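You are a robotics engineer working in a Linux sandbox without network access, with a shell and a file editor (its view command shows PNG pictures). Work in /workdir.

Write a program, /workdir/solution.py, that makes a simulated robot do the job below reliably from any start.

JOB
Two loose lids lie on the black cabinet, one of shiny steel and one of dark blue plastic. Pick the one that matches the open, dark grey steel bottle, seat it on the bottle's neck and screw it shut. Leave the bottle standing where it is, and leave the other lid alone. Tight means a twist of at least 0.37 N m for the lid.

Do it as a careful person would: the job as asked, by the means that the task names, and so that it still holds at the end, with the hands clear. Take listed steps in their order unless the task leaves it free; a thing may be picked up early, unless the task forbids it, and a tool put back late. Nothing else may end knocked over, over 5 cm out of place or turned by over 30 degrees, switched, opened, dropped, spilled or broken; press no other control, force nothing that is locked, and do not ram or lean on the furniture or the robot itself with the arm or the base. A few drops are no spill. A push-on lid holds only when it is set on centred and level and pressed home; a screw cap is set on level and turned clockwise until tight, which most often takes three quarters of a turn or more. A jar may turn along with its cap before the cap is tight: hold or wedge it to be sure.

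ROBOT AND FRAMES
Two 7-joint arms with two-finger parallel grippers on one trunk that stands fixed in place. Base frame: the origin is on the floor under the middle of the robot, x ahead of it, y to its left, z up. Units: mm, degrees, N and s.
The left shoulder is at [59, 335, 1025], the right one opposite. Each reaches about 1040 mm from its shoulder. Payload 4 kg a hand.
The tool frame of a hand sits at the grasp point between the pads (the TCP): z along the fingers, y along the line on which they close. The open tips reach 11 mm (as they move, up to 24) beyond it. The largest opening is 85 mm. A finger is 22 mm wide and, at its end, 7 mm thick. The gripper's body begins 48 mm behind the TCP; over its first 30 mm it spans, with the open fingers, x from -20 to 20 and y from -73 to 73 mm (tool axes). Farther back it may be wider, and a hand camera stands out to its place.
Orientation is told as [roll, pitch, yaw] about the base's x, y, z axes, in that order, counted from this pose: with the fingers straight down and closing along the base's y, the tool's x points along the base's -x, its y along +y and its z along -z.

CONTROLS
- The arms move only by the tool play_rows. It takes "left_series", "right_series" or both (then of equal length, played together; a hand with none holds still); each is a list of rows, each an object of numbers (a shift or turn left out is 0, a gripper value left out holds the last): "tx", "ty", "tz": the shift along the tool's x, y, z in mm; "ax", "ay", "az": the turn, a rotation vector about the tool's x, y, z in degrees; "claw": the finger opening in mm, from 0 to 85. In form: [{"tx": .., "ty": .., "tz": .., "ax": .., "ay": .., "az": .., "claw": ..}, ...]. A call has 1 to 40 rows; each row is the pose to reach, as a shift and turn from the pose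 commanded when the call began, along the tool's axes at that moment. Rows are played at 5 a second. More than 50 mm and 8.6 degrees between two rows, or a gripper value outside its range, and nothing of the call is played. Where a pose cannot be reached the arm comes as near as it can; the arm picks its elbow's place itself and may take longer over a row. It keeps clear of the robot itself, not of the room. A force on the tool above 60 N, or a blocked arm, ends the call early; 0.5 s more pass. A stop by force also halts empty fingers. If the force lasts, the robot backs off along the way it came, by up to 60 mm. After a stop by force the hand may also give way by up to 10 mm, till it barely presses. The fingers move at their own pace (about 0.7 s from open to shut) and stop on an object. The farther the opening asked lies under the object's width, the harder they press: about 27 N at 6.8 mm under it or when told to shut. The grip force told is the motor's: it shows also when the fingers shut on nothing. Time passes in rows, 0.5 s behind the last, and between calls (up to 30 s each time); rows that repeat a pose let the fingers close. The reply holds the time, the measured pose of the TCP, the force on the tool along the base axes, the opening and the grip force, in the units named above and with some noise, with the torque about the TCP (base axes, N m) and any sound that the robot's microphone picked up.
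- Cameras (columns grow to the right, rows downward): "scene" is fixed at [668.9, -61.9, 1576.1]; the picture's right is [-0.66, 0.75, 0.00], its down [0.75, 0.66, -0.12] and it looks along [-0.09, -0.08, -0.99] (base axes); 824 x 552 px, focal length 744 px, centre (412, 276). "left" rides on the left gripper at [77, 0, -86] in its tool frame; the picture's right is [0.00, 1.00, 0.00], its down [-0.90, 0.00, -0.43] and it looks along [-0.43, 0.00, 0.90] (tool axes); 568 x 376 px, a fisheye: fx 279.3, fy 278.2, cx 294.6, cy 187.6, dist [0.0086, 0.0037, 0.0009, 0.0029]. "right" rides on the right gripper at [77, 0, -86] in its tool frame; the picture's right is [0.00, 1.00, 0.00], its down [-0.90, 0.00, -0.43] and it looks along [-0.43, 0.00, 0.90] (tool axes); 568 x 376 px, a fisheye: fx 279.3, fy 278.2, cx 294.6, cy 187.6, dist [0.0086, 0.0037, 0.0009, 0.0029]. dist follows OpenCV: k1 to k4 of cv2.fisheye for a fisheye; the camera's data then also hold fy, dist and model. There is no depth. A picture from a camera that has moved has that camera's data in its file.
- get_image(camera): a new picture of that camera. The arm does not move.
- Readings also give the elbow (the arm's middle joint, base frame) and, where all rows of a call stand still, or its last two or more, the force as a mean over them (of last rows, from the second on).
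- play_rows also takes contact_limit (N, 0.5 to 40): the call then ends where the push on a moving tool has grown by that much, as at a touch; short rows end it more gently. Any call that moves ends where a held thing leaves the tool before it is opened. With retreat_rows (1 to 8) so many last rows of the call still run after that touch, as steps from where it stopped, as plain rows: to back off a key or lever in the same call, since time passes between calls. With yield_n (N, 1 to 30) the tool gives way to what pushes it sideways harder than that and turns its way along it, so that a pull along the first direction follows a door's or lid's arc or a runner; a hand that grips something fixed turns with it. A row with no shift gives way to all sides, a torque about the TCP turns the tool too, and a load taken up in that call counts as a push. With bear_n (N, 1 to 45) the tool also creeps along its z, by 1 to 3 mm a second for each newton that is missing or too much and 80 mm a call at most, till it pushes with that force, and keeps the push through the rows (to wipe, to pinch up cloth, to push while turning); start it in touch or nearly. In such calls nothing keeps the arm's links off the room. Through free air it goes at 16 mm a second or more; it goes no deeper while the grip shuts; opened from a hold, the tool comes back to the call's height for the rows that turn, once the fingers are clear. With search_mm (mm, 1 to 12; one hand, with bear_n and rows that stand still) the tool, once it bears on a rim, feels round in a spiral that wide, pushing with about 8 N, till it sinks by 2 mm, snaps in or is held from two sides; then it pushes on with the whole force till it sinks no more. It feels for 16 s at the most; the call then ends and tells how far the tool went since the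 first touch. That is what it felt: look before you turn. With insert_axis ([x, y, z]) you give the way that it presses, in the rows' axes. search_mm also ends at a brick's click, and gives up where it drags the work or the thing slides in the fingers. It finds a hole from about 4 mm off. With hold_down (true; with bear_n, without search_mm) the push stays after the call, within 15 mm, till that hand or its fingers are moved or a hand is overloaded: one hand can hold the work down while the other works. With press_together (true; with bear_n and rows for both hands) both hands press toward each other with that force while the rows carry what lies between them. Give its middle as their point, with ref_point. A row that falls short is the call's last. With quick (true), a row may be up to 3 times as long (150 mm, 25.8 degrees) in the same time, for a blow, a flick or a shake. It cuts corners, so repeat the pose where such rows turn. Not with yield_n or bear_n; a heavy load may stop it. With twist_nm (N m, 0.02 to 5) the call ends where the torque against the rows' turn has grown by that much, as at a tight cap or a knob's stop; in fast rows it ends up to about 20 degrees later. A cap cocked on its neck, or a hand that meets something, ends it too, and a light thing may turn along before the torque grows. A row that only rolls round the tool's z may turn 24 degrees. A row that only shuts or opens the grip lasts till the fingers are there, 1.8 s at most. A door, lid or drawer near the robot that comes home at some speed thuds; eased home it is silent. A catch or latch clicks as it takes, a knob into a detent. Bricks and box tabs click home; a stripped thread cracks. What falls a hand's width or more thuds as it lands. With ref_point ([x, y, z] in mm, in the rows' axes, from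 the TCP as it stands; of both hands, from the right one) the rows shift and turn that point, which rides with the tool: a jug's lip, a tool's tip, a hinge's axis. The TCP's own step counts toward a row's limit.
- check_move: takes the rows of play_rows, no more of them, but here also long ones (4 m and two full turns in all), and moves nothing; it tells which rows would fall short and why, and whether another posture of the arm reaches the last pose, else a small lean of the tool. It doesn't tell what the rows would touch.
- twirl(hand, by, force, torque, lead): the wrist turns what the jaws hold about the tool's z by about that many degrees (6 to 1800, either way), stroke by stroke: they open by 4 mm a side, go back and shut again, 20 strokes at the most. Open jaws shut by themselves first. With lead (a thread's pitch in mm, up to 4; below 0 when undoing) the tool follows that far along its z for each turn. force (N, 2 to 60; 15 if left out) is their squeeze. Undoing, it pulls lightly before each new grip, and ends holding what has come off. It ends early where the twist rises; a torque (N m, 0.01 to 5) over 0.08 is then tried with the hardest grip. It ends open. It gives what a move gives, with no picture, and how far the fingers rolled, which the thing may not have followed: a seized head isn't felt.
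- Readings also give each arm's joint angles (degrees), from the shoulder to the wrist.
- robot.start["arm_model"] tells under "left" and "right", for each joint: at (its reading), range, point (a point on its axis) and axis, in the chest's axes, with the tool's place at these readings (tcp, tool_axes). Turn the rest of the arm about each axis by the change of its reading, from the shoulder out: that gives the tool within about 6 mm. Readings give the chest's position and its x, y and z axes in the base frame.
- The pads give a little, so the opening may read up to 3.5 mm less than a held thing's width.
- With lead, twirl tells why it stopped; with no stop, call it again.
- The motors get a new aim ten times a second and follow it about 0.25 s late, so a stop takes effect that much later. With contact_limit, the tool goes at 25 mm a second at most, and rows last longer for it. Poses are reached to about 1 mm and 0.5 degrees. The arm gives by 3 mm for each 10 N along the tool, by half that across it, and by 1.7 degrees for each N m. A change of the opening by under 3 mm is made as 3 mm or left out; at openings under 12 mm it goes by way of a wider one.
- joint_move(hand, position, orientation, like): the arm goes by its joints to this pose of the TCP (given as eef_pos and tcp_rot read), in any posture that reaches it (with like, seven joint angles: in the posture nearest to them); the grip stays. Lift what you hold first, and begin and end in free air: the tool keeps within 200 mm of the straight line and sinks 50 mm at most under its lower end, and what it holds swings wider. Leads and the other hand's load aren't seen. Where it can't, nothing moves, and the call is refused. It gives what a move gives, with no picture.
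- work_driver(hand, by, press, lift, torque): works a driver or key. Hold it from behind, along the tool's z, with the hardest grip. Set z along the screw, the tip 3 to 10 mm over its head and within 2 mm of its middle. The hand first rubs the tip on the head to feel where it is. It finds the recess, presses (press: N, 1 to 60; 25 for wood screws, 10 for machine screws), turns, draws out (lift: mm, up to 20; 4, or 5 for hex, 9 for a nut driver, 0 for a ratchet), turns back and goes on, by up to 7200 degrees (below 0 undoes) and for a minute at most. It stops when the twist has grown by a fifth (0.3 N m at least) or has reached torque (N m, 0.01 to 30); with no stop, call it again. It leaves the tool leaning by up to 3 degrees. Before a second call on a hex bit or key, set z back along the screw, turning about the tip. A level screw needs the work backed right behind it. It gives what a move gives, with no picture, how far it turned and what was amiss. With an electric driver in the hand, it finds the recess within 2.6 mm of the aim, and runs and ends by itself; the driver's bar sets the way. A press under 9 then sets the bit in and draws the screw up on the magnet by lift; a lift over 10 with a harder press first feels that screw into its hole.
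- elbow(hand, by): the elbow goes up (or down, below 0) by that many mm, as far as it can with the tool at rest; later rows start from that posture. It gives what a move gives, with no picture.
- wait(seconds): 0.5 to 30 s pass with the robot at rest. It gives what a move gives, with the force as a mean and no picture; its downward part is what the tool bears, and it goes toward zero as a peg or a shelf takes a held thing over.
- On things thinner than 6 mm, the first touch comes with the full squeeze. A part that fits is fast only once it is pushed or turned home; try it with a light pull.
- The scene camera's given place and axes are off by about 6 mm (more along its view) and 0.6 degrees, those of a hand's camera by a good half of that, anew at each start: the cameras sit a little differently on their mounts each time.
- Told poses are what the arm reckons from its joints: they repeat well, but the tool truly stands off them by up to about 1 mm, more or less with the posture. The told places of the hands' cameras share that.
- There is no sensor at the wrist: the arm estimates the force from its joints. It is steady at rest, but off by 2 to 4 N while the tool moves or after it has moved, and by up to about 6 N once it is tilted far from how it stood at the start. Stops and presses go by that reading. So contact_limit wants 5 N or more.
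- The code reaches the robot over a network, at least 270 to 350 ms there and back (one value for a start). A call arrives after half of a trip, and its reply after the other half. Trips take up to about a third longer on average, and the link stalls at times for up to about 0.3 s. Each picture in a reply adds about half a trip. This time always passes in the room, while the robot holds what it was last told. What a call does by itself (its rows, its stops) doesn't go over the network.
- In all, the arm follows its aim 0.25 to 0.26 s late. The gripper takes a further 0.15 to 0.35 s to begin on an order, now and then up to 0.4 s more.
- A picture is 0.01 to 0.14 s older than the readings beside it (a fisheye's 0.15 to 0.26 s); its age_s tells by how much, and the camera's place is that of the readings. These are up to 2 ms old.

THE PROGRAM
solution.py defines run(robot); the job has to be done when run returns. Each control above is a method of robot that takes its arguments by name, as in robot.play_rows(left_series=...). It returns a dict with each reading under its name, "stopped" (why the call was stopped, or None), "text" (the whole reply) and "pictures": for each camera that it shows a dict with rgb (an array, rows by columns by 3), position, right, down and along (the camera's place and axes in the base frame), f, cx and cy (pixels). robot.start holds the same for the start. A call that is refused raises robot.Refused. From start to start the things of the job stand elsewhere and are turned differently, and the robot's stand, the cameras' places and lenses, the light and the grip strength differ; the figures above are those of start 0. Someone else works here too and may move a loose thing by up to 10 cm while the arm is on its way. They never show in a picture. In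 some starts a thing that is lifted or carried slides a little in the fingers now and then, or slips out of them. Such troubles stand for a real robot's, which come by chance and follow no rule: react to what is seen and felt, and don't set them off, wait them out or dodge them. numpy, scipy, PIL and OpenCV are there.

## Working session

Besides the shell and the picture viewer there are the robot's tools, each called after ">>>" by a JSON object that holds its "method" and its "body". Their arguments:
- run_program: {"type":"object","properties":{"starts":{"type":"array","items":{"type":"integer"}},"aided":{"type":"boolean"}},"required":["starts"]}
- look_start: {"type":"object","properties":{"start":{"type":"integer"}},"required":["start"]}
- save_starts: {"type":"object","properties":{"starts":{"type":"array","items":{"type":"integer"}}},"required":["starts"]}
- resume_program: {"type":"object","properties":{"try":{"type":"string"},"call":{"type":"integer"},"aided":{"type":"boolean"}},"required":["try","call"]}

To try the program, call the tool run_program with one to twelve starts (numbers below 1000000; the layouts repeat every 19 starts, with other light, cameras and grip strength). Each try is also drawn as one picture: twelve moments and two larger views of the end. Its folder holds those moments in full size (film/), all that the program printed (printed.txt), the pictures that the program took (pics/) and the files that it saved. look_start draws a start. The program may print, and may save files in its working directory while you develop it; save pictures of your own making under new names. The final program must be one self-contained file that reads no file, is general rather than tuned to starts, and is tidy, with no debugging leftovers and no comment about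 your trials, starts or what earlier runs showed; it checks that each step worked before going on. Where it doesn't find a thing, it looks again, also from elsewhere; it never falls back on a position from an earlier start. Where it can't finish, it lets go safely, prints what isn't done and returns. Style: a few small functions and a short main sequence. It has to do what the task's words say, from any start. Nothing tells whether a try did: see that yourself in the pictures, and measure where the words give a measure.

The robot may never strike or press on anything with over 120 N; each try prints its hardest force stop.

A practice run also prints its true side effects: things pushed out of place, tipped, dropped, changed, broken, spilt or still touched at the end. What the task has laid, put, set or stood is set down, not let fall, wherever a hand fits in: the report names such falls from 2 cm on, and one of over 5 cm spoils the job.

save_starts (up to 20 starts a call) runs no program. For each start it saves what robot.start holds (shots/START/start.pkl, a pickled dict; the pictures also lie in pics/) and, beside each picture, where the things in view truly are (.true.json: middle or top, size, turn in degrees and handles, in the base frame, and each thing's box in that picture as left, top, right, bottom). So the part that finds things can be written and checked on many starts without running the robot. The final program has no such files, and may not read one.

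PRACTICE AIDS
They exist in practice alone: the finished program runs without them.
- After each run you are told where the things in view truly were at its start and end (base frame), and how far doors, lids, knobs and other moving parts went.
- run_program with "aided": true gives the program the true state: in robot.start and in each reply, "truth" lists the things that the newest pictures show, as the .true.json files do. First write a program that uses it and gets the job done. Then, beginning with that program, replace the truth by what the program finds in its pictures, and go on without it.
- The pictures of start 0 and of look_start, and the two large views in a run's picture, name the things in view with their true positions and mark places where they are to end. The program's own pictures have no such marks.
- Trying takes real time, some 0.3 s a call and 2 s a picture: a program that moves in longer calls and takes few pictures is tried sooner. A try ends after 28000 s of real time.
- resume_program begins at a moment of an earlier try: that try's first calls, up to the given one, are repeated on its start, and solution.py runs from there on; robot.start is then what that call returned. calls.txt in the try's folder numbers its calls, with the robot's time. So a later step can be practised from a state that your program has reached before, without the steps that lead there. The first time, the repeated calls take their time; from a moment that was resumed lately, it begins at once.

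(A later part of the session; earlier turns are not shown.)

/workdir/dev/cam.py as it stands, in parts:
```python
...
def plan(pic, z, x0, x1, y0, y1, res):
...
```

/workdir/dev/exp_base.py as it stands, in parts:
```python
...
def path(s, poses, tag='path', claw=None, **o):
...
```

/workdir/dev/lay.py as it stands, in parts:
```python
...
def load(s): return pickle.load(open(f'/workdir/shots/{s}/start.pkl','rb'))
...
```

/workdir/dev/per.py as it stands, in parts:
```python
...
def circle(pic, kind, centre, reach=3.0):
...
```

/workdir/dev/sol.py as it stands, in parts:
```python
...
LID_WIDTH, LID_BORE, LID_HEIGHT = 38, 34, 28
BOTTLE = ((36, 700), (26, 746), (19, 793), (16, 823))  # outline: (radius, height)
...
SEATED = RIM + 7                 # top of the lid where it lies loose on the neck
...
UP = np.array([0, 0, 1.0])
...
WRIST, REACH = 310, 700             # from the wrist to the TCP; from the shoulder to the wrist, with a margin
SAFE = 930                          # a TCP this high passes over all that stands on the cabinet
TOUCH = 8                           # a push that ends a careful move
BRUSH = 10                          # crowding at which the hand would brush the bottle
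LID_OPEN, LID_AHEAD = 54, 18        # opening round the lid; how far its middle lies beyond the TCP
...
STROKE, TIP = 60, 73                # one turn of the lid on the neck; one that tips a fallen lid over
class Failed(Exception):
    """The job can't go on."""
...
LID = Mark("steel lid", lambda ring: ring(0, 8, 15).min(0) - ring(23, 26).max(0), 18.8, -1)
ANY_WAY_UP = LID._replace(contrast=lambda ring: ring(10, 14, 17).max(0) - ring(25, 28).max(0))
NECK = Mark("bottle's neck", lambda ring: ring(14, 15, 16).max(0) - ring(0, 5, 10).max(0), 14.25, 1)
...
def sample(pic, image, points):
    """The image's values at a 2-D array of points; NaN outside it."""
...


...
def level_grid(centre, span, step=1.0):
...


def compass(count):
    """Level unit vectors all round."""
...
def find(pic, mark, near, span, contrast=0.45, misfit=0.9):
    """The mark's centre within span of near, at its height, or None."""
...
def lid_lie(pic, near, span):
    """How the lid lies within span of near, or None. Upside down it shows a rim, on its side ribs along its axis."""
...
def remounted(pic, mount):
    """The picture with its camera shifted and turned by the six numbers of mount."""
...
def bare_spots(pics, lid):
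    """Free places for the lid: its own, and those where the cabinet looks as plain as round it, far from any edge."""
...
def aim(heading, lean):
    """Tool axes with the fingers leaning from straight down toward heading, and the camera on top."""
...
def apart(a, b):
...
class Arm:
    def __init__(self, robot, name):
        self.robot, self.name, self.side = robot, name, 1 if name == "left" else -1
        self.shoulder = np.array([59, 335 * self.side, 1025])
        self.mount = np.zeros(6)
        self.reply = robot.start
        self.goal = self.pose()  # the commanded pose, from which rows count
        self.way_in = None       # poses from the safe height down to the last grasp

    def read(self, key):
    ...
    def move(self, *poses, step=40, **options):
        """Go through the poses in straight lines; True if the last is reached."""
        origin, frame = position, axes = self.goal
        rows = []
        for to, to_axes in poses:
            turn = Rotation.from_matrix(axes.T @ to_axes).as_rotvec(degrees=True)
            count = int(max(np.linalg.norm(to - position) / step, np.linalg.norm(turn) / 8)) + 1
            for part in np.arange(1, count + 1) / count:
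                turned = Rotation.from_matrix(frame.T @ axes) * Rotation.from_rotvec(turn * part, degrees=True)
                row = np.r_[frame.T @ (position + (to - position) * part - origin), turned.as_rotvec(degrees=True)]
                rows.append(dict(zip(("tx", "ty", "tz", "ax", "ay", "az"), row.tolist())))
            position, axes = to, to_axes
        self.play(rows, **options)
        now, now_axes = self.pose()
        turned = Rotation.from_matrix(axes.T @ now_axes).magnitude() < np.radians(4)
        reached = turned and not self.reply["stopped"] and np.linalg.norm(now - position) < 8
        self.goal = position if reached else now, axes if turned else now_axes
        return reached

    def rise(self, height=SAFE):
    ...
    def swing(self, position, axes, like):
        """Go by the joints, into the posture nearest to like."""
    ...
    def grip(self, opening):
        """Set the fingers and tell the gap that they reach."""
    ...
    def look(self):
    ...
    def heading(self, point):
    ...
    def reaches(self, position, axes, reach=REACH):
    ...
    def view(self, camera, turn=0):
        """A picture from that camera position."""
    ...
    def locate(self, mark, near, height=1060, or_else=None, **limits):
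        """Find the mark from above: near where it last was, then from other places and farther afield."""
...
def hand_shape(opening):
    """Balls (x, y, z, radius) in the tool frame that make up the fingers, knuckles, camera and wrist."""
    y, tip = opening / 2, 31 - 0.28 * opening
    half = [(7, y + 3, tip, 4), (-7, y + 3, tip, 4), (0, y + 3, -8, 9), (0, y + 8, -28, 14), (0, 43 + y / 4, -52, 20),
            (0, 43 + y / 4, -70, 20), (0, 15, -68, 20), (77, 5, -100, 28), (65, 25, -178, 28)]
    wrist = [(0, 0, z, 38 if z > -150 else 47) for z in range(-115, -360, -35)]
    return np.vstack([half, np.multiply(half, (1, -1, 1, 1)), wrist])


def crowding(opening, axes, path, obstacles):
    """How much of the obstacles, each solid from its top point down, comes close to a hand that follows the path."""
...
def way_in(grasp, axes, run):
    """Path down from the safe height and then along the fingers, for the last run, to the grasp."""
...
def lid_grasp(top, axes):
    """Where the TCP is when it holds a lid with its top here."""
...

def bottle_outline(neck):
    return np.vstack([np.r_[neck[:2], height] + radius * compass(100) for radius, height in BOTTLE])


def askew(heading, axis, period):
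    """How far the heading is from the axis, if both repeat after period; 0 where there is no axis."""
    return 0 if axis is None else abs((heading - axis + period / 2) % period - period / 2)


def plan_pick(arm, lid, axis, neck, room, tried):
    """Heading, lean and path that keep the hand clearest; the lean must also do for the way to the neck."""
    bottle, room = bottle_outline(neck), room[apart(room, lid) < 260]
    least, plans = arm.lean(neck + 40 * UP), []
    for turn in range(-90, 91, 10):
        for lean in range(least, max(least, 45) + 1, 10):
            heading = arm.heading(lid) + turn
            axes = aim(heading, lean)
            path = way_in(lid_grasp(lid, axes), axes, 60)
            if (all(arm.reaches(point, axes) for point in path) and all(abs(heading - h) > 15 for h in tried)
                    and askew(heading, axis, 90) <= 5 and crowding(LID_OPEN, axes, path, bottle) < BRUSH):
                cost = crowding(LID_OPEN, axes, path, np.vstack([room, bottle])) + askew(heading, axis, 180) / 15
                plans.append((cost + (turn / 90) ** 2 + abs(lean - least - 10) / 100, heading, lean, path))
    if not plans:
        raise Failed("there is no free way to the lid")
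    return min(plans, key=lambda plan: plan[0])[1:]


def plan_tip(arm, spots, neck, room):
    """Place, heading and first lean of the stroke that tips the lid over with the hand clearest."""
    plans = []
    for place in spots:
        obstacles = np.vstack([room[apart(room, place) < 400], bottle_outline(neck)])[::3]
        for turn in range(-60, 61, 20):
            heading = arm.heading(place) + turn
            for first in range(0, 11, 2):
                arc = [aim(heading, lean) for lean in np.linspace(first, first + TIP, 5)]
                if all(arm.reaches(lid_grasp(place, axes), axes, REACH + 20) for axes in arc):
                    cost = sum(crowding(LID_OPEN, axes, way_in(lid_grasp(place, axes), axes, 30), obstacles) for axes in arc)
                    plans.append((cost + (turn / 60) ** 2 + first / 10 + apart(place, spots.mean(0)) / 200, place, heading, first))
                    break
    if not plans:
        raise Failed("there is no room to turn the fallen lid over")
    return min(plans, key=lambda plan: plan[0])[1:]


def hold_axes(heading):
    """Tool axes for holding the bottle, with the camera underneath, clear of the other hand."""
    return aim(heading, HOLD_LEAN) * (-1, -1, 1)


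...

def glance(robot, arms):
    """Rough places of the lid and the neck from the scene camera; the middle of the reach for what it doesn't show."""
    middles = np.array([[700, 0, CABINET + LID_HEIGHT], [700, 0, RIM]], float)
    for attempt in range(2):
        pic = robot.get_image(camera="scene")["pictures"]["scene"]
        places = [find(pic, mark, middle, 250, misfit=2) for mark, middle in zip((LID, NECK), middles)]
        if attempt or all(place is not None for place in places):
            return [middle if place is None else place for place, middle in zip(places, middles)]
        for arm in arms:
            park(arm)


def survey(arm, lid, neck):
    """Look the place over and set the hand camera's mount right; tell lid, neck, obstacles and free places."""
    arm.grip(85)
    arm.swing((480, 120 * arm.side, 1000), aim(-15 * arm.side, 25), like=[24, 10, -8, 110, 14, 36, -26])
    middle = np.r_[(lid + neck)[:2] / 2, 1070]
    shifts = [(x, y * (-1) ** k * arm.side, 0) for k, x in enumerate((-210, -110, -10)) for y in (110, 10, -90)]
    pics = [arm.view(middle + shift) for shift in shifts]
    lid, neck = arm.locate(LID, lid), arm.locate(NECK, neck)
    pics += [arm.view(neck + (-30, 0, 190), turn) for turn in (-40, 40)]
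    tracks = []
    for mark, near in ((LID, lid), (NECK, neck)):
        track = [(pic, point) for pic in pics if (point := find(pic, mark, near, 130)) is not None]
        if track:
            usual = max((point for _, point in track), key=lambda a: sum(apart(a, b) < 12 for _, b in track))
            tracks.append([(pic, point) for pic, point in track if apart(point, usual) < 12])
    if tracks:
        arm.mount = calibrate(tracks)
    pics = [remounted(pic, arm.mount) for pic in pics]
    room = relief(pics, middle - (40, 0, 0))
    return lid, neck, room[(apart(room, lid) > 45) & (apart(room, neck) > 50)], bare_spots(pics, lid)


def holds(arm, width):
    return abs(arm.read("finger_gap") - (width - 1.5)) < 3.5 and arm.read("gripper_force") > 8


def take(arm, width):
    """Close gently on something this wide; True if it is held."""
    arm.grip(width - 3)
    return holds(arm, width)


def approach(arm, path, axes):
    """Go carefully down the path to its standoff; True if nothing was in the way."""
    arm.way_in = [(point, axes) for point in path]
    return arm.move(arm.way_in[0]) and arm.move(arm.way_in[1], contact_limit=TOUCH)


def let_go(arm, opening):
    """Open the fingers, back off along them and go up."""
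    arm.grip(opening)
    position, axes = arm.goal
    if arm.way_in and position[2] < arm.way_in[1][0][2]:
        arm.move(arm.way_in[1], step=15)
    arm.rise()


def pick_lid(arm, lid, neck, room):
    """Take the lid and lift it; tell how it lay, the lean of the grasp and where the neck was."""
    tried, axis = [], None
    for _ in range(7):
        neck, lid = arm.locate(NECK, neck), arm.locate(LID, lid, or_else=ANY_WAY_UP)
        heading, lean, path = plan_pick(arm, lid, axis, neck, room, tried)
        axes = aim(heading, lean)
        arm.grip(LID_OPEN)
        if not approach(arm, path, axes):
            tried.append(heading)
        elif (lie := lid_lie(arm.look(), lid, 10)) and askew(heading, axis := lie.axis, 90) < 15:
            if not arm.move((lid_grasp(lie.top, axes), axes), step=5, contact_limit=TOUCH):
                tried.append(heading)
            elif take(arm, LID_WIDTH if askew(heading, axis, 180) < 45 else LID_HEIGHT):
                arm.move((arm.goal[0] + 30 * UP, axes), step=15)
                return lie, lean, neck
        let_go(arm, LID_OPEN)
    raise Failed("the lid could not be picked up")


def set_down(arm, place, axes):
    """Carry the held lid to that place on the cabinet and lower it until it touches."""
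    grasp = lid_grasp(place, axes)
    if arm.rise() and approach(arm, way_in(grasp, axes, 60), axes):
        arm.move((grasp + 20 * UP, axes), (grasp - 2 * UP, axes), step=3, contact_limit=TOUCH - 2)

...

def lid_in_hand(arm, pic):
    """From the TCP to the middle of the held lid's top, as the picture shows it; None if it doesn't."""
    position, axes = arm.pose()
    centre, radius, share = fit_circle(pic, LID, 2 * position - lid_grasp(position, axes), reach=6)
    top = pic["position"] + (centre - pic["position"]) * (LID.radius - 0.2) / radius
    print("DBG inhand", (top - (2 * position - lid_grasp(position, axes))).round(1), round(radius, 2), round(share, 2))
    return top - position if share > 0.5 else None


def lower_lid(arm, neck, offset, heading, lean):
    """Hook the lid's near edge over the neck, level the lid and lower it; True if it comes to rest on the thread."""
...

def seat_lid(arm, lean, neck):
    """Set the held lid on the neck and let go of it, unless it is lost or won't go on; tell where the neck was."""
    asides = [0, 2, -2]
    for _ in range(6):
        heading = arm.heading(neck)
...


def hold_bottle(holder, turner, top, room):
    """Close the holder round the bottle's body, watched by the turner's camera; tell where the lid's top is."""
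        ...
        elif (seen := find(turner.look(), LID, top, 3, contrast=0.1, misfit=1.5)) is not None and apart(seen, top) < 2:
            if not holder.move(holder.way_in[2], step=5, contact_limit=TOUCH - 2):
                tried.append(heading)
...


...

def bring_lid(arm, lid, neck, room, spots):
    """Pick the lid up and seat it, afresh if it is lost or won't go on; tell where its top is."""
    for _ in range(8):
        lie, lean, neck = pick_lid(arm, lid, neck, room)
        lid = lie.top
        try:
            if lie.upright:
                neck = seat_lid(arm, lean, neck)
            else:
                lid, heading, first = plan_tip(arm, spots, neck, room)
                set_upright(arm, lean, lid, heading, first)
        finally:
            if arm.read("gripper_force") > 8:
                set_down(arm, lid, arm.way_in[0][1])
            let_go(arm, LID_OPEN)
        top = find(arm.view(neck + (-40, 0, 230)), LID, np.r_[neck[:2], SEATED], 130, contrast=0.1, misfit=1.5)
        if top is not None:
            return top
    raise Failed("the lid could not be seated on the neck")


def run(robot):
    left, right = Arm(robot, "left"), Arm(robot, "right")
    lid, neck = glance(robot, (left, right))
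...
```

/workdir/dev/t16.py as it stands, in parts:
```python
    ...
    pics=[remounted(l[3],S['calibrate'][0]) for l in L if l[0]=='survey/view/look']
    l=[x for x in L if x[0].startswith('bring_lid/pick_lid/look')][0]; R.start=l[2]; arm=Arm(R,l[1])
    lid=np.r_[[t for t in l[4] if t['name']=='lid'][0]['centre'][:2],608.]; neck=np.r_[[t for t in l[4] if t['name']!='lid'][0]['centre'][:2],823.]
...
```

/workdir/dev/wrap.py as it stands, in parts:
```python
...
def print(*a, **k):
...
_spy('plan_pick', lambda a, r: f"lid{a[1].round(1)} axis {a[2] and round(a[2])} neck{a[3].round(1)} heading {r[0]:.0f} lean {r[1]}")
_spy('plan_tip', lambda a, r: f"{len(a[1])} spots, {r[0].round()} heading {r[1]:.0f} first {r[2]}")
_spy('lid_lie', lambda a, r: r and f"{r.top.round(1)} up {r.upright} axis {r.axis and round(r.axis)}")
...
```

```bash
cd /workdir && grep -vE "survey|glance|locate" runs/025_start6/trace.txt | sed -E 's/bring_lid\///; s/ r\[[^]]*\]//; s/ q\[[^]]*\]//; s/ste\[[^]]*\]y[-0-9]*t0//' | cut -c1-150 | sed -n 5,130p
```

```text
   36 58s pick_lid/grip l p[559.2, 37.9, 952.8] F[0.2, -2.5, -1.1] g54.2/0.0
   37 59s pick_lid/approach/move l p[608.0, 31.0, 929.9] F[-0.9, 0.2, 0.0] g54.2/0.1
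   38 71s pick_lid/approach/move l p[608.5, 31.8, 661.7] F[-1.1, -2.4, 2.0] g54.2/0.0
   39 pick_lid/look pic16  lid[641, 9, 594]y-45t0
DBG lid_lie [641.9  11.3 608. ] up True axis None (0.0s)
   40 75s pick_lid/move l p[634.8, 15.3, 609.6] F[-0.8, 0.7, 0.7] g54.2/0.0
   41 77s pick_lid/take/grip l p[634.8, 15.4, 610.0] F[-0.8, 0.8, 0.8] g37.5/19.6
   42 78s pick_lid/move l p[633.8, 15.7, 640.1] F[-1.9, 0.1, 0.6] g37.5/19.9
   43 80s seat_lid/rise/move l p[633.8, 16.3, 895.0] F[-1.1, -0.5, 1.5] g37.2/19.0
   44 82s seat_lid/move l p[715.8, 93.6, 894.6] F[0.6, 0.7, -0.6] g34.7/0.1 !! ['heard: thud, thud', 'stopped in row 5 (left hand): the held thing lef
   45 seat_lid/look pic17  lid[761, 27, 599]y7t90
DBG inhand [-1.5 -3.3 16.1] 21.44 0.33
   46 84s let_go/grip l p[715.9, 93.5, 894.8] F[0.7, 0.5, -0.7] g53.9/0.1
   47 85s let_go/rise/move l p[715.0, 93.4, 929.8] F[-1.5, 0.0, 0.1] g53.9/0.1
   48 87s view/move l p[734.4, 104.5, 945.5] F[-0.3, -1.3, -0.3] g53.9/0.1
   49 view/look pic18  lid[717, 22, 599]y-173t90
DBG plan_pick lid[714.2  22.  608. ] axis None neck[814.3  91.8 823. ] heading -26 lean 30 (0.3s)
   54 93s pick_lid/grip l p[552.9, 40.5, 953.2] F[-2.1, -1.5, 3.2] g53.9/0.1
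   55 94s pick_lid/approach/move l p[676.9, 40.5, 929.5] F[0.4, -1.2, 1.3] g53.9/0.0
   56 106s pick_lid/approach/move l p[676.6, 39.7, 661.8] F[-1.5, -2.2, -0.6] g53.9/0.1
   57 pick_lid/look pic21  lid[717, 22, 599]y-173t90
DBG lid_lie [714.2  21.  608. ] up False axis -84 (0.1s)
   58 108s pick_lid/let_go/grip l p[676.5, 39.7, 662.1] F[-1.5, -2.2, -0.7] g53.9/0.1
   59 110s pick_lid/let_go/rise/move l p[676.3, 41.1, 929.8] F[-1.6, -2.1, -0.1] g53.9/0.0
DBG plan_pick lid[715.2  27.4 608. ] axis -84 neck[814.5  91.3 823. ] heading 5 lean 30 (0.0s)
   64 115s pick_lid/grip l p[624.0, 45.7, 953.3] F[0.7, -1.1, -2.4] g53.9/0.1
   65 117s pick_lid/approach/move l p[673.4, 25.6, 930.5] F[-0.9, -1.4, -0.3] g53.9/0.1
   66 128s pick_lid/approach/move l p[673.2, 25.6, 662.0] F[-0.1, -0.8, 2.6] g53.9/0.0
   67 pick_lid/look pic24  lid[717, 22, 599]y-173t90
DBG lid_lie [715.2  21.4 608. ] up False axis -86 (0.1s)
   68 132s pick_lid/move l p[702.7, 20.9, 609.6] F[-1.1, -0.5, -0.1] g53.9/0.2
   69 134s pick_lid/take/grip l p[702.9, 20.7, 610.0] F[-1.5, -0.5, -0.3] g28.5/20.0
   70 136s pick_lid/move l p[702.7, 20.5, 640.5] F[0.3, -1.4, -1.6] g27.9/18.9
DBG plan_tip 36 spots, [696.  15. 608.] heading -27 first 0 (3.9s)
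   71 142s set_upright/set_down/rise/move l p[702.9, 21.8, 930.0] F[-0.5, -1.7, 0.2] g24.8/0.1 !! ['heard: thud', 'stopped in row 8 (left hand): the h
   72 144s set_upright/grip l p[703.0, 21.8, 930.3] F[-0.5, -1.7, 0.3] g53.6/0.0
   73 148s set_upright/move l p[676.0, 24.7, 661.4] F[-1.6, -1.8, 0.0] g53.6/0.0
   74 set_upright/look pic25  lid[667, 129, 594]y154t180
DBG lid_lie None (0.1s)
DBG lie None
   75 150s let_go/grip l p[676.0, 24.8, 661.6] F[-1.3, -1.7, 0.1] g53.6/0.1
   76 153s let_go/rise/move l p[676.0, 26.0, 929.1] F[-1.5, -1.1, 0.8] g53.6/0.0
   77 155s view/move l p[737.1, 104.4, 944.7] F[-1.0, -1.2, 0.6] g53.6/0.1
   78 view/look pic26  lid[667, 129, 594]y154t180
DBG fallen [670. 135. 608.] 0.43
DBG plan_pick lid[669.5 135.4 608. ] axis None neck[814.3  91.3 823. ] heading 42 lean 40 (0.4s)
   91 174s pick_lid/grip l p[491.1, 49.1, 952.8] F[-0.9, -1.8, 0.5] g53.6/0.0
   92 177s pick_lid/approach/move l p[635.0, 94.9, 929.9] F[0.3, 0.4, 0.0] g53.6/0.1
   93 189s pick_lid/approach/move l p[633.9, 95.1, 653.7] F[-3.5, -0.7, 0.6] g53.6/0.1
   94 pick_lid/look pic33  lid[667, 129, 594]y154t180
DBG lid_lie [668.1 130.6 608. ] up False axis None (0.1s)
   95 192s pick_lid/move l p[662.3, 114.5, 607.4] F[-1.5, -0.5, -1.1] g53.6/0.0
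   96 193s pick_lid/let_go/grip l p[662.0, 114.5, 607.5] F[-1.3, -0.2, -0.9] g53.6/0.0
   97 195s pick_lid/let_go/move l p[631.3, 103.4, 653.9] F[0.1, -1.1, -0.3] g53.6/0.1
   98 197s pick_lid/let_go/rise/move l p[632.0, 104.1, 930.9] F[-0.4, 0.1, -0.4] g53.6/0.0
DBG plan_pick lid[668.2 131.4 608. ] axis None neck[814.7  90.5 823. ] heading 62 lean 31 (0.4s)
  109 212s pick_lid/grip l p[654.0, 142.1, 953.2] F[-1.9, -0.9, 0.7] g53.6/0.1
  110 215s pick_lid/approach/move l p[642.3, 90.7, 930.6] F[-3.1, 1.0, 0.1] g53.6/0.0
  111 216s pick_lid/let_go/grip l p[642.3, 90.7, 930.5] F[-3.1, 1.0, 0.1] g53.6/0.0
DBG plan_pick lid[667.9 131.2 608. ] axis None neck[814.5  91.6 823. ] heading 21 lean 40 (0.4s)
  122 233s pick_lid/grip l p[653.1, 140.0, 953.1] F[0.6, -0.4, 0.3] g53.6/0.1
  123 235s pick_lid/approach/move l p[615.5, 110.5, 930.4] F[-1.1, 0.6, 0.2] g53.6/0.0
  124 247s pick_lid/approach/move l p[614.3, 109.5, 653.8] F[-2.0, 0.0, -0.8] g53.6/0.2
  125 pick_lid/look pic44  lid[667, 129, 594]y154t180
DBG lid_lie [668.  130.5 608. ] up False axis None (0.0s)
  126 250s pick_lid/move l p[651.5, 119.7, 608.4] F[-2.1, -0.7, 1.4] g53.6/0.1
  127 251s pick_lid/let_go/grip l p[651.3, 120.2, 608.3] F[-1.7, -0.8, 1.8] g53.6/0.0
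  128 253s pick_lid/let_go/move l p[620.8, 115.4, 653.2] F[-0.1, -1.8, -1.2] g53.6/0.0
  129 255s pick_lid/let_go/rise/move l p[620.9, 116.2, 930.4] F[-2.0, -0.1, -0.4] g53.6/0.1
DBG plan_pick lid[669.3 131.4 608. ] axis None neck[815.   91.3 823. ] heading 2 lean 41 (0.2s)
  140 269s pick_lid/grip l p[652.7, 138.8, 953.1] F[-1.7, -1.2, 1.5] g53.6/0.1
  141 271s pick_lid/approach/move l p[612.5, 125.9, 929.9] F[0.1, 0.3, 0.6] g53.6/0.1
  142 283s pick_lid/approach/move l p[612.3, 125.8, 652.6] F[-1.8, -2.3, 2.1] g53.6/0.0
  143 pick_lid/look pic50  lid[667, 129, 594]y154t180
DBG lid_lie [667.9 130.3 608. ] up False axis None (0.0s)
  144 287s pick_lid/move l p[649.4, 124.0, 607.2] F[-3.1, -1.5, -0.2] g53.6/0.1
  145 288s pick_lid/let_go/grip l p[650.2, 124.0, 607.0] F[-3.5, -1.5, 0.1] g53.6/0.1
  146 290s pick_lid/let_go/move l p[618.4, 131.4, 653.4] F[0.2, -2.2, -1.1] g53.6/0.0
  147 293s pick_lid/let_go/rise/move l p[620.1, 131.7, 929.4] F[-2.9, -1.4, -1.8] g53.6/0.1
DBG plan_pick lid[667.7 131.3 608. ] axis None neck[814.5  91.2 823. ] heading -19 lean 20 (0.2s)
  158 308s pick_lid/grip l p[654.4, 139.5, 953.4] F[-4.4, 0.8, -1.1] g53.6/0.1
  159 309s pick_lid/approach/move l p[638.5, 135.3, 931.2] F[-2.8, -2.3, 0.0] g53.6/0.0
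  160 320s pick_lid/approach/move l p[637.0, 134.7, 667.4] F[0.4, 0.0, 0.2] g53.6/0.1 !! ['heard: click']
  161 pick_lid/look pic56  lid[667, 129, 594]y154t180
DBG lid_lie [667.8 130.6 608. ] up False axis None (0.0s)
  162 324s pick_lid/move l p[656.6, 126.7, 611.2] F[-1.4, -2.1, 0.8] g53.6/0.1
  163 326s pick_lid/take/grip l p[656.7, 126.9, 611.2] F[-1.6, -2.1, 0.7] g37.2/19.8
  164 327s pick_lid/move l p[656.5, 126.6, 641.3] F[-0.6, -0.4, -0.4] g37.2/19.7
DBG plan_tip 36 spots, [696.  15. 608.] heading -27 first 0 (2.5s)
  165 333s set_upright/set_down/rise/move l p[657.7, 128.1, 928.7] F[-1.8, -0.7, 0.3] g36.9/18.6
  166 335s set_upright/set_down/approach/move l p[668.0, 27.8, 930.2] F[-0.2, -0.3, 1.1] g36.9/19.1
  167 338s set_upright/set_down/approach/move l p[667.1, 27.8, 876.5] F[0.7, -2.2, 0.7] g35.6/0.0 !! ['heard: thud', 'stopped in row 2 (left hand): th
  168 339s set_upright/grip l p[667.0, 27.7, 876.4] F[0.6, -2.1, 0.7] g54.2/0.0
  169 343s set_upright/move l p[672.2, 26.5, 668.3] F[0.8, -1.1, 0.7] g54.2/0.1
  170 set_upright/look pic57  lid[601, 121, 599]y164t90
DBG lid_lie None (0.0s)
DBG lie None
  171 345s let_go/grip l p[671.8, 26.8, 667.3] F[0.8, -0.5, 0.7] g54.2/0.0
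  172 348s let_go/rise/move l p[671.8, 27.3, 929.1] F[-0.9, -1.0, 1.1] g54.2/0.0
  173 349s view/move l p[737.3, 102.2, 944.6] F[0.2, 1.5, -0.8] g54.2/0.0
  174 view/look pic58 
  175 351s hold_bottle/grip r p[400.1, -340.0, 1060.2] F[-0.5, -1.2, 0.7] g85.2/0.0
  176 358s hold_bottle/swing r p[580.4, -230.5, 1019.6] F[-0.8, 2.6, -0.3] g85.2/0.1
Not done, the bottle is not shut tight: there is no free way to hold the bottle.
  185 370s let_go/grip l p[815.8, 120.2, 1025.9] F[-0.9, 0.0, -0.2] g54.2/0.0
  186 371s rise/move l p[815.6, 120.2, 1030.5] F[-1.2, -0.8, -1.0] g54.2/0.1
  187 372s let_go/grip r p[580.3, -230.0, 1019.8] F[-2.0, 1.3, 2.1] g85.2/0.2
  188 look pic63 
```

View /workdir/runs/025_start6/film.png

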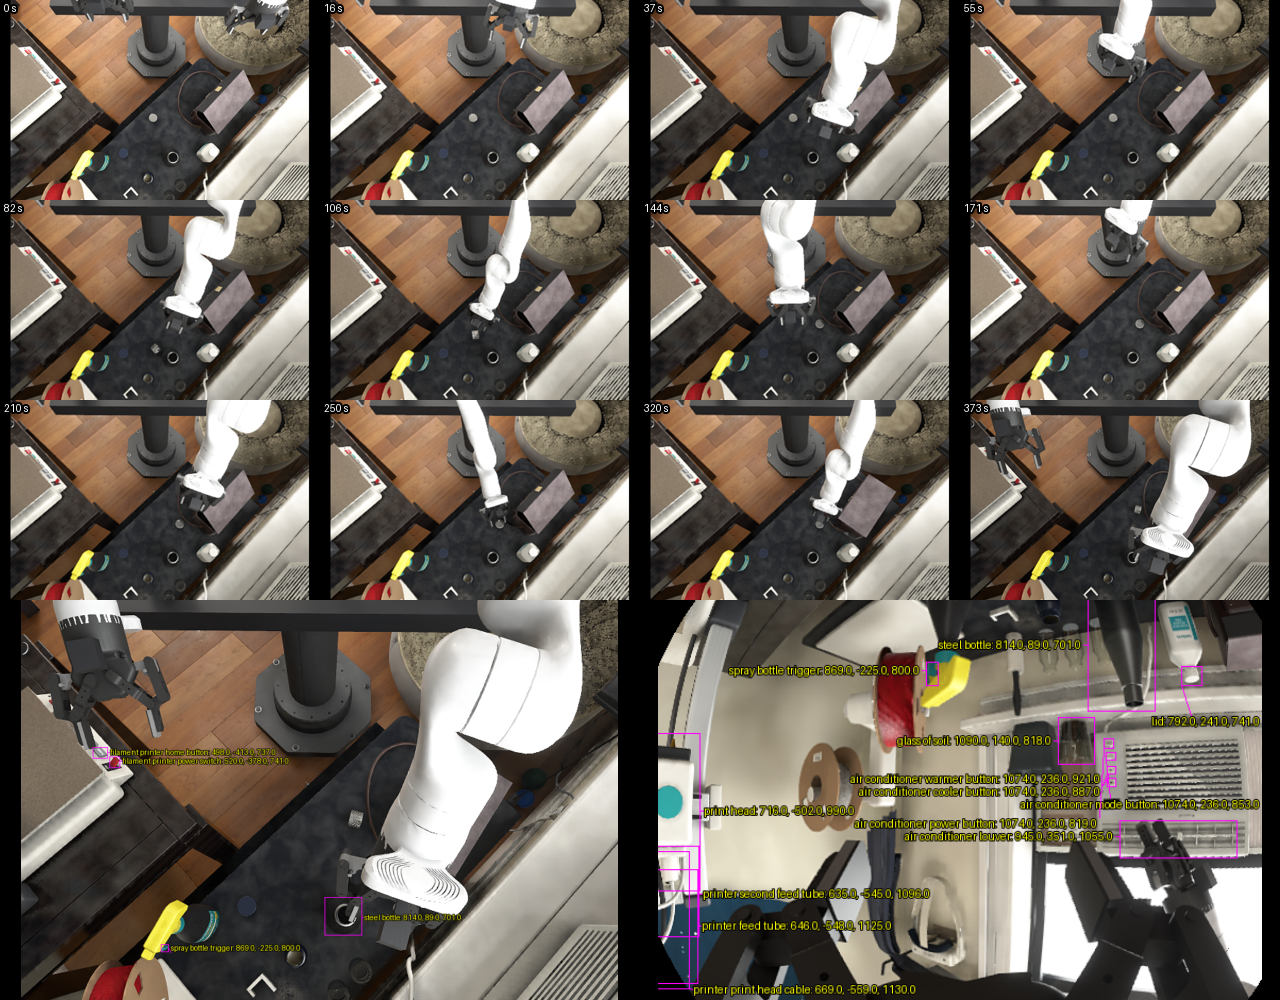

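```bash
cd /workdir && cat > dev/t17.py <<'E'
import sys,pickle,glob,time; sys.path.insert(0,'/workdir/dev')
from sol import *
np.set_printoptions(linewidth=200,suppress=True,precision=1)
class R: start=None
L,S=pickle.load(open('runs/025_start6/log.pkl','rb'))
pics=[remounted(l[3],S['calibrate'][0]) for l in L if l[0]=='survey/view/look']
l=[x for x in L if x[0].startswith('bring_lid/pick_lid/look')][0]; R.start=l[2]; arm=Arm(R,l[1])
lid=np.array([667,129,608.]); neck=np.array([814,89,823.]); room=S['relief'][0]; room=room[(apart(room,np.array([641,9,608.]))>45)&(apart(room,neck)>50)]
print('own',arm.heading(lid))
for turn in range(-90,91,10):
    h=arm.heading(lid)+turn; out=[]
    for lean in (10,20,30,40,50):
        a=aim(h,lean); p=way_in(lid_grasp(lid,a),a,60)
        out.append(f"{crowding(54,a,p,room):6.1f}/{crowding(54,a,p,bottle_outline(neck)):5.1f}{' ' if all(arm.reaches(x,a) for x in p) else '*'}")
    print(f"{h:5.0f}",*out)
c=np.array([700,80,580.]); grid=level_grid(c,330,0.8)
im=np.uint8(np.clip(np.nan_to_num(np.sort([sample(p,p['rgb'],grid) for p in pics],0)[len(pics)//2])*1.6,0,255))[...,::-1].copy()
px=lambda p:(int((p[1]-c[1]+330)/.8),int((p[0]-c[0]+330)/.8))
for p in room: cv2.circle(im,px(p),2,tuple(int(v) for v in cv2.applyColorMap(np.uint8([[min(255,(p[2]-580))]]),cv2.COLORMAP_JET)[0,0]),-1)
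cv2.circle(im,px(neck),45,(255,255,0),1); cv2.circle(im,px(lid),24,(0,255,255),2)
cv2.imwrite('dev/z.png',np.hstack([im,cv2.resize(L[50][3]['rgb'][...,::-1],None,fx=826/376,fy=826/376)[:826,200:1100]]))
E
python dev/t17.py
```

```text
own -18.71719175919287
 -109   18.4/  0.0    47.9/  0.0    65.1/  0.0    99.6/  0.0*  166.0/  0.0*
  -99   20.7/  0.0    56.7/  0.0    70.8/  0.0   119.3/  0.0   155.7/  0.0 
  -89   26.7/  0.0    61.7/  0.0    74.3/  0.0   103.4/  0.0   136.0/  0.0 
  -79   31.3/  0.0    68.0/  0.0    73.8/  0.0    78.9/  0.0   105.4/  0.0 
  -69   32.6/  0.0    68.2/  0.0    74.1/  0.0    76.4/  0.0    80.0/  0.0 
  -59   31.0/  0.0    70.2/  0.0    74.2/  0.0    79.0/  0.0    79.1/  0.0 
  -49   24.8/  0.0    69.5/  0.0    72.6/  0.0    77.4/  0.0    77.5/  0.0 
  -39   16.7/  0.0    54.7/  0.0    67.2/  0.0    73.6/  0.0    75.0/  0.0 
  -29   16.2/  0.0    46.1/  0.0    62.8/  0.0    66.9/  0.0    69.3/  0.0 
  -19   19.0/  0.1    39.4/  0.0    49.1/  0.0    49.5/  0.0    48.7/  0.0 
   -9   19.2/  0.1    31.2/  0.0    32.0/  0.0    28.9/  0.0    24.9/  0.0 
    1   18.8/  0.0    20.9/  0.0    18.1/  0.0    13.7/  0.0     9.8/  0.0 
   11   15.4/  0.0    12.2/  0.0     7.3/  0.0     3.6/  0.0     1.6/  0.0 
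   21    9.8/  0.0     4.6/  0.0     1.7/  0.0     0.6/  0.0     0.3/  0.0 
   31    4.7/  0.0     1.2/  0.0     0.3/  0.0     0.1/  0.0     0.1/  0.0 
   41    3.1/  0.0     0.4/  0.0     0.1/  0.0     0.0/  0.0     0.0/  0.0 
   51    3.7/  0.0     0.5/  0.0     0.1/  0.0     0.0/  0.0     0.0/  0.0 
   61    5.6/  0.0     0.9/  0.0     0.1/  0.0     0.0/  0.0     0.0/  0.0 
   71   12.6/  0.0     1.8/  0.0     0.1/  0.0     0.0/  0.0*    0.0/  0.0*
```

View /workdir/dev/z.png

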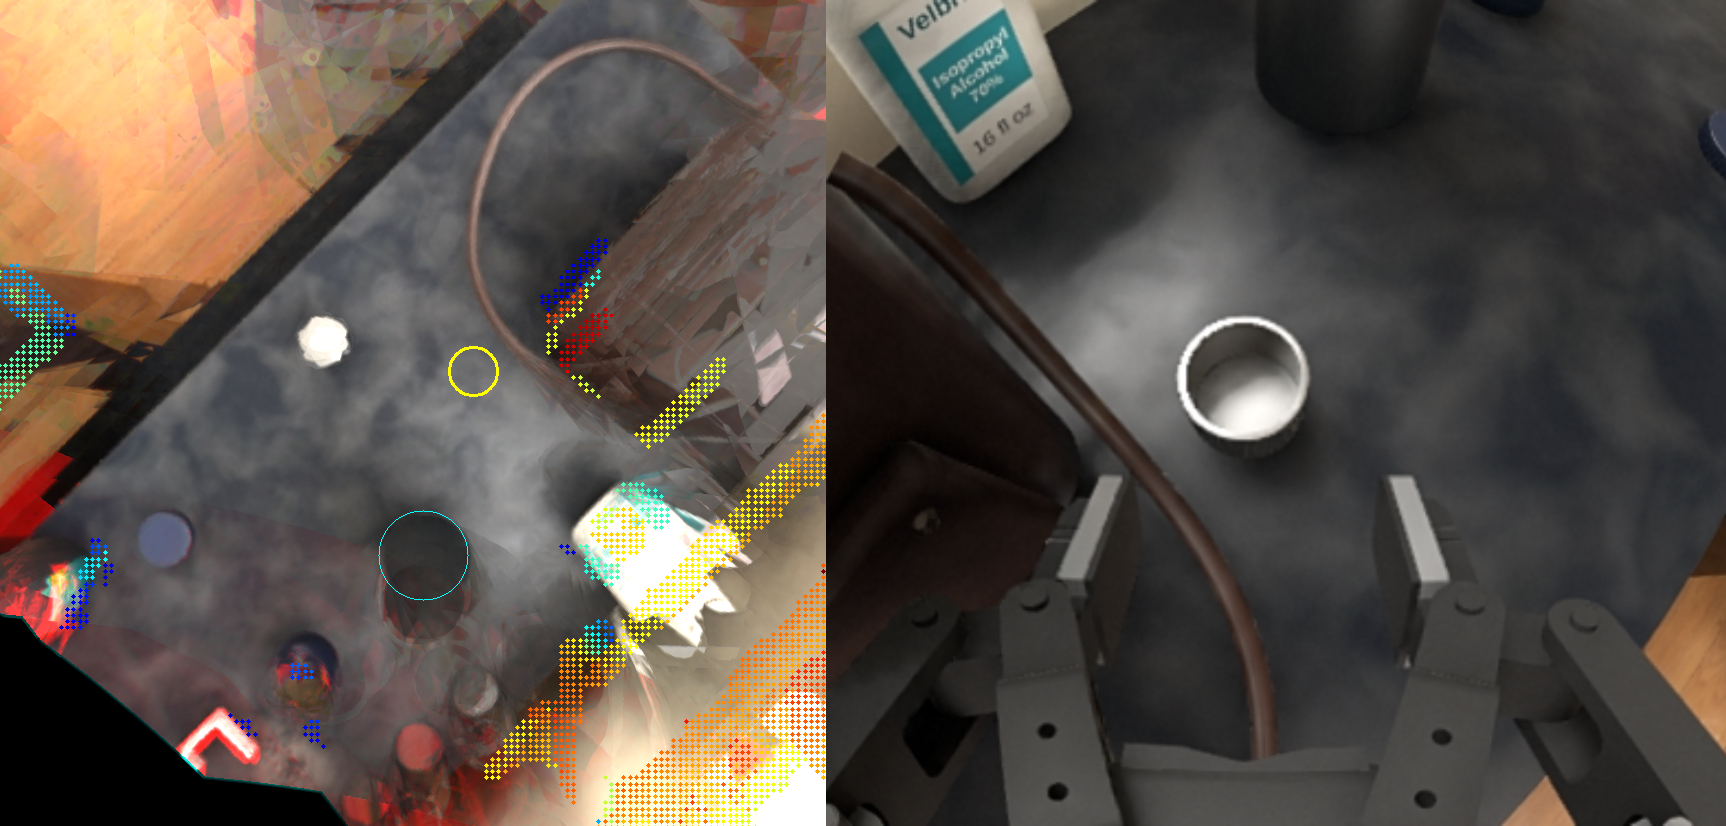

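```bash
cd /workdir && cp dev/sol.py dev/sol_v2.py && python - <<'E'
s=open('dev/sol.py').read()
def sub(a,b):
    global s
    assert s.count(a)==1,(s.count(a),a); s=s.replace(a,b)
def block(start,end,new):
    global s
    a=s.index(start); b=s.index(end,a); s=s[:a]+new+s[b:]
sub('''        self.way_in = None       # poses from the safe height down to the last grasp''','''        self.standoff = None     # the pose to back off to from the last grasp''')
block('''        turned = Rotation.from_matrix(axes.T @ now_axes)''','''        return reached''','''        off = np.degrees(Rotation.from_matrix(axes.T @ now_axes).magnitude())
        reached = not self.reply["stopped"] and off < 4 and np.linalg.norm(now - position) < 8
        self.goal = (position, axes) if reached else (now, axes if off < 0.6 else now_axes)
''')
sub('''BRUSH = 10                          # crowding at which the hand would brush the bottle''','''BRUSH = 12                          # crowding at which the hand would brush something''')
sub('''    """Balls (x, y, z, radius) in the tool frame that make up the fingers, knuckles, camera and wrist."""''','''    """Balls (x, y, z, radius) in the tool frame that make up the fingers, knuckles, camera, wrist and a held lid."""''')
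sub('''    return np.vstack([half, np.multiply(half, (1, -1, 1, 1)), wrist])''','''    held = [(0, 0, LID_AHEAD, 24)] * (opening == LID_WIDTH)
    return np.vstack([half, np.multiply(half, (1, -1, 1, 1)), wrist + held])''')
block("def bottle_outline(","def askew(",'''def with_bottle(room, neck, near):
    """The obstacles round near, the bottle among them."""
    outline = [np.r_[neck[:2], height] + radius * compass(100) for radius, height in BOTTLE]
    return np.vstack([room[apart(room, near) < 350], *outline])


''')
block("def plan_pick(","def hold_axes(",'''def plan_pick(arm, lid, axis, neck, room, tried):
    """Heading, lean and path that keep the hand clearest; the lean must also do for the way to the neck."""
    obstacles, least, plans = with_bottle(room, neck, lid), arm.lean(neck + 40 * UP), []
    for turn in range(-90, 91, 10):
        for lean in range(least, max(least, 45) + 1, 10):
            heading = arm.heading(lid) + turn
            axes = aim(heading, lean)
            path = way_in(lid_grasp(lid, axes), axes, 60)
            if (all(arm.reaches(point, axes) for point in path) and all(abs(heading - h) > 15 for h in tried)
                    and askew(heading, axis, 90) <= 5 and (cost := crowding(LID_OPEN, axes, path, obstacles)) < BRUSH):
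                cost += askew(heading, axis, 180) / 15 + (turn / 90) ** 2 + abs(lean - least - 10) / 100
                plans.append((cost, heading, lean, path))
    if not plans:
        raise Failed("there is no free way to the lid")
    return min(plans, key=lambda plan: plan[0])[1:]


def tipping(heading, first, count):
    return [aim(heading, lean) for lean in np.linspace(first, first + TIP, count)]


def plan_tip(arm, lid, spots, obstacles):
    """Place, heading and first lean of the stroke that tips the lid over with the hand clearest."""
    plans = []
    for place in spots:
        for turn in range(-60, 61, 20):
            heading = arm.heading(place) + turn
            for first in range(0, 11, 2):
                arc = tipping(heading, first, 5)
                if all(arm.reaches(lid_grasp(place, axes), axes, REACH + 20) for axes in arc):
                    cost = max(crowding(LID_OPEN, axes, way_in(lid_grasp(place, axes), axes, 30)[1:], obstacles) for axes in arc)
                    if cost < BRUSH:
                        plans.append((cost + (turn / 60) ** 2 + first / 5 + apart(place, lid) / 200, place, heading, first))
                    break
    if not plans:
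        raise Failed("there is no room to turn the fallen lid over")
    return min(plans, key=lambda plan: plan[0])[1:]


''')
sub('''def glance(robot, arms):''','''def ready(arm):
    arm.rise()
    arm.swing((480, 120 * arm.side, 1000), aim(-15 * arm.side, 25), like=[24, 10, -8, 110, 14, 36, -26])


def glance(robot, arms):''')
sub('''    arm.grip(85)
    arm.swing((480, 120 * arm.side, 1000), aim(-15 * arm.side, 25), like=[24, 10, -8, 110, 14, 36, -26])
''','''    arm.grip(85)
    ready(arm)
''')
block("def approach(","def lid_in_hand(",'''def approach(arm, path, axes):
    """Go carefully down the path to its standoff; True if nothing was in the way."""
    arm.standoff = path[1], axes
    return arm.move((path[0], axes)) and arm.move(arm.standoff, contact_limit=TOUCH)


def let_go(arm, opening):
    """Open the fingers, back off the way they came and go up."""
    arm.grip(opening)
    if arm.standoff and arm.goal[0][2] < arm.standoff[0][2]:
        arm.move(arm.standoff, step=15)
    arm.standoff = None
    arm.rise()


def pick_lid(arm, lid, neck, room):
    """Take the lid and lift it; tell how it lay, the heading and lean of the grasp and where the neck was."""
    tried, axis = [], None
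    for _ in range(7):
        neck, lid = arm.locate(NECK, neck), arm.locate(LID, lid, or_else=ANY_WAY_UP)
        heading, lean, path = plan_pick(arm, lid, axis, neck, room, tried)
        axes = aim(heading, lean)
        arm.grip(LID_OPEN)
        if not approach(arm, path, axes):
            tried.append(heading)
        elif (lie := lid_lie(arm.look(), lid, 10)) and askew(heading, axis := lie.axis, 90) < 15:
            if not arm.move((lid_grasp(lie.top, axes), axes), step=5, contact_limit=TOUCH):
                tried.append(heading)
            elif take(arm, LID_WIDTH if askew(heading, axis, 180) < 45 else LID_HEIGHT):
                arm.standoff = None
                arm.move((arm.goal[0] + 30 * UP, axes), step=15)
                return lie, heading, lean, neck
        let_go(arm, LID_OPEN)
        ready(arm)
    raise Failed("the lid could not be picked up")


def carry(arm, position, axes, obstacles):
    """Take the held lid there, straight if the way is clear and else over the top; True if it arrives."""
    if not holding(arm):
        return False
    start, start_axes = arm.goal
    if max(crowding(LID_WIDTH, way, np.linspace(start, position, 3), obstacles) for way in (start_axes, axes)) > BRUSH / 2:
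        if not (arm.rise() and arm.move((np.r_[position[:2], SAFE], axes))):
            return False
    return arm.move((position, axes), step=25) and holding(arm)


def set_down(arm, place, axes, obstacles):
    """Carry the held lid to that place on the cabinet and lower it until it touches; True unless it is lost."""
    grasp = lid_grasp(place, axes)
    if not carry(arm, grasp + 25 * UP, axes, obstacles):
        return False
    arm.move((grasp - 2 * UP, axes), step=3, contact_limit=TOUCH - 2)
    return True


def set_upright(arm, lie, held_at, lean, spots, obstacles):
    """Set the held lid down in a free place and tip it over, a quarter turn at a time; tell that place."""
    place, heading, first = plan_tip(arm, lie.top, spots, obstacles)
    if askew(held_at, lie.axis, 180) > 45:  # held by its ends: it can only be laid ready for a better grasp
        ways = [aim(heading + turn, lean) for turn in (-70, 70)]
        way = min(ways, key=lambda axes: crowding(LID_OPEN, axes, way_in(lid_grasp(place, axes), axes, 0), obstacles))
        set_down(arm, place, way, obstacles)
        return place
    axes, arc = aim(heading, lean), tipping(heading, first, 11)
    beyond = place + 10 * aim(heading, 0)[:, 0]  # the lid topples backward
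    for _ in range(5 if set_down(arm, place, axes, obstacles) else 0):
        arm.grip(LID_OPEN)
        arm.move((arm.goal[0] + 10 * UP, arm.goal[1]), (lid_grasp(place, axes) - 60 * axes[:, 2], axes), step=15)
        lie = lid_lie(arm.look(), place, 30)
        if not lie or lie.upright or askew(heading, lie.axis, 180) > 15:
            break
        grasp = lid_grasp(lie.top, arc[0])
        arm.move((grasp + 40 * UP, arc[0]))
        if not (arm.move((grasp, arc[0]), step=5, contact_limit=TOUCH) and take(arm, LID_WIDTH)):
            break
        if arm.move(*[(lid_grasp(beyond + 18 * UP, tilt), tilt) for tilt in arc]):
            arm.move((lid_grasp(beyond, arc[-1]), arc[-1]), step=3, contact_limit=TOUCH)
    return place


''')
block("def holds(","def take(",'''def holding(arm):
    return arm.read("gripper_force") > 8


def holds(arm, width):
    return holding(arm) and abs(arm.read("finger_gap") - (width - 1.5)) < 3.5


''')
block("def seat_lid(","def hold_bottle(",'''def seat_lid(arm, lean, neck, room):
    """Set the held lid on the neck and let go of it, unless it is lost or won't go on; tell where the neck was."""
    asides = [0, 2, -2]
    for _ in range(6):
        heading = arm.heading(neck)
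        axes, (ahead, aside, _) = aim(heading, lean), aim(heading, 0).T
        hover = lid_grasp(neck + 70 * UP, axes) - 70 * ahead
        if not (asides and carry(arm, hover, axes, with_bottle(room, neck, neck))):
            break
        pic = arm.look()
        offset, seen = lid_in_hand(arm, pic), find(pic, NECK, neck, 130)
        if offset is None:
            break
        if seen is None:
            neck = arm.locate(NECK, neck)
        elif apart(seen, neck) > 10:
            neck = seen
        elif lower_lid(arm, seen + asides.pop(0) * aside, offset, heading, lean):
            let_go(arm, LID_OPEN)
        else:
            arm.rise(hover[2])
    return neck


''')
sub("holder.move(holder.way_in[2], step=5","holder.move((path[2], hold_axes(heading)), step=5")
block("def bring_lid(","def run(",'''def bring_lid(arm, lid, neck, room, spots):
    """Pick the lid up and seat it, afresh if it is lost or won't go on; tell where its top is."""
    for _ in range(15):
        lie, heading, lean, neck = pick_lid(arm, lid, neck, room)
        lid = lie.top
        try:
            if lie.upright:
                neck = seat_lid(arm, lean, neck, room)
            else:
                lid = set_upright(arm, lie, heading, lean, spots, with_bottle(room, neck, lid))
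        finally:
            if holding(arm) and arm.goal[0][2] > lid[2] + 20:
                set_down(arm, lie.top, aim(heading, lean), with_bottle(room, neck, lid))
            let_go(arm, LID_OPEN)
        ready(arm)
        pic = arm.view(neck + (-40, 0, 230))
        span = 130 if find(pic, NECK, neck, 130) is None else 10
        if (top := find(pic, LID, np.r_[neck[:2], SEATED], span, contrast=0.1, misfit=1.5)) is not None:
            return top
    raise Failed("the lid could not be seated on the neck")


''')
open('dev/sol.py','w').write(s)
w=open('dev/wrap.py').read()
w=w.replace("{len(a[1])} spots","{len(a[2])} spots")
open('dev/wrap.py','w').write(w)
E
cat > dev/t16.py <<'E'
import sys,pickle,glob,time; sys.path.insert(0,'/workdir/dev')
from sol import *
np.set_printoptions(linewidth=200,suppress=True,precision=1)
class R: start=None
for f in sorted(sum((glob.glob('/workdir/runs/'+a+'/log.pkl') for a in sys.argv[1:]),[])):
    L,S=pickle.load(open(f,'rb')); 
    pics=[remounted(l[3],S['calibrate'][0]) for l in L if l[0]=='survey/view/look']
    l=[x for x in L if x[0].startswith('bring_lid/pick_lid/look')][0]; R.start=l[2]; arm=Arm(R,l[1])
    lid=np.r_[[t for t in l[4] if t['name']=='lid'][0]['centre'][:2],608.]; neck=np.r_[[t for t in l[4] if t['name']!='lid'][0]['centre'][:2],823.]
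    room=S['relief'][0]; room=room[(apart(room,lid)>45)&(apart(room,neck)>50)]; ob=with_bottle(room,neck,lid)
    spots=bare_spots(pics,lid); t=time.time()
    h,lean,path=plan_pick(arm,lid,None,neck,room,[]); place,th,first=plan_tip(arm,lid,spots,ob)
    tb=max(crowding(54,a,way_in(lid_grasp(place,a),a,30),ob) for a in tipping(th,first,5))
    hn=arm.heading(neck); hover=lid_grasp(neck+70*UP,aim(hn,lean))-70*aim(hn,0)[:,0]
    c=max(crowding(38,a,np.linspace(path[2]+30*UP,hover,3),with_bottle(room,neck,neck)) for a in (aim(h,lean),aim(hn,lean)))
    print(f.split('/')[-2],arm.name,len(spots),f"own {arm.heading(lid):.0f} pick {h:.0f}/{lean} cr {crowding(54,aim(h,lean),path,ob):.1f} carry {c:.1f} | tip {place-lid} {th:.0f}/{first} cr {tb:.1f} {time.time()-t:.1f}s")
E
python dev/t16.py '01[37]_*' '025_*'
python - <<'E'
import sys,pickle; sys.path.insert(0,'/workdir/dev')
from sol import *
L,S=pickle.load(open('/workdir/runs/025_start6/log.pkl','rb'))
for i in range(58,63):
    p=remounted(L[i][3],S['calibrate'][0]); print(L[i][0],find(p,LID,np.array([814,91,830.]),130,0.1,1.5),find(p,NECK,np.array([814,91,823.]),130))
E
```

```text
013_start1 right 43 own 31 pick 31/30 cr 0.0 carry 0.1 | tip [0. 0. 0.] 31/0 cr 0.1 5.1s
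013_start11 left 39 own -30 pick -30/30 cr 0.0 carry 1.5 | tip [0. 0. 0.] -30/0 cr 0.0 3.0s
013_start4 left 31 own -26 pick 4/38 cr 0.1 carry 3.8 | tip [-25. -25.   0.] -9/0 cr 0.0 4.6s
013_start9 left 12 own -25 pick -15/40 cr 1.6 carry 3.9 | tip [25. 25.  0.] -2/0 cr 10.2 2.8s
017_start0 left 13 own -31 pick -21/30 cr 0.0 carry 0.1 | tip [-50.   0.   0.] 7/0 cr 0.2 3.1s
017_start2 left 48 own -34 pick -34/30 cr 0.0 carry 0.1 | tip [0. 0. 0.] -34/0 cr 0.0 5.1s
017_start3 left 32 own -30 pick -20/31 cr 0.0 carry 0.2 | tip [  0. -25.   0.] -32/0 cr 0.0 4.8s
017_start5 right 46 own 31 pick 41/30 cr 0.0 carry 0.8 | tip [  0. -25.   0.] 29/0 cr 0.0 4.9s
017_start6 left 39 own -29 pick -29/31 cr 0.0 carry 0.0 | tip [0. 0. 0.] -29/0 cr 0.0 5.4s
017_start7 left 21 own -27 pick 13/30 cr 0.1 carry 1.2 | tip [-75. -25.   0.] -33/0 cr 0.1 3.8s
025_start10 left 25 own -34 pick -34/38 cr 0.0 carry 0.0 | tip [0. 0. 0.] -34/0 cr 0.1 3.5s
025_start13 right 7 own 30 pick 10/30 cr 0.1 carry 2.4 | tip [-50.   0.   0.] 32/0 cr 0.0 1.3s
025_start14 left 26 own -34 pick -34/35 cr 0.0 carry 0.0 | tip [0. 0. 0.] -34/0 cr 0.0 3.5s
025_start6 left 39 own -29 pick -29/31 cr 0.0 carry 0.0 | tip [0. 0. 0.] -29/0 cr 0.0 4.6s
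025_start8 left 23 own -31 pick -21/40 cr 0.0 carry 0.4 | tip [-150.  150.    0.] -45/0 cr 0.1 3.6s
bring_lid/view/look None [814.71666667  91.21666667 823.        ]
hold_bottle/locate/view/look None [814.38333333  91.66666667 823.        ]
hold_bottle/locate/view/look None [814.05  91.   823.  ]
hold_bottle/locate/view/look None [814.71666667  91.23333333 823.        ]
hold_bottle/locate/view/look None [814.55        92.38333333 823.        ]
```

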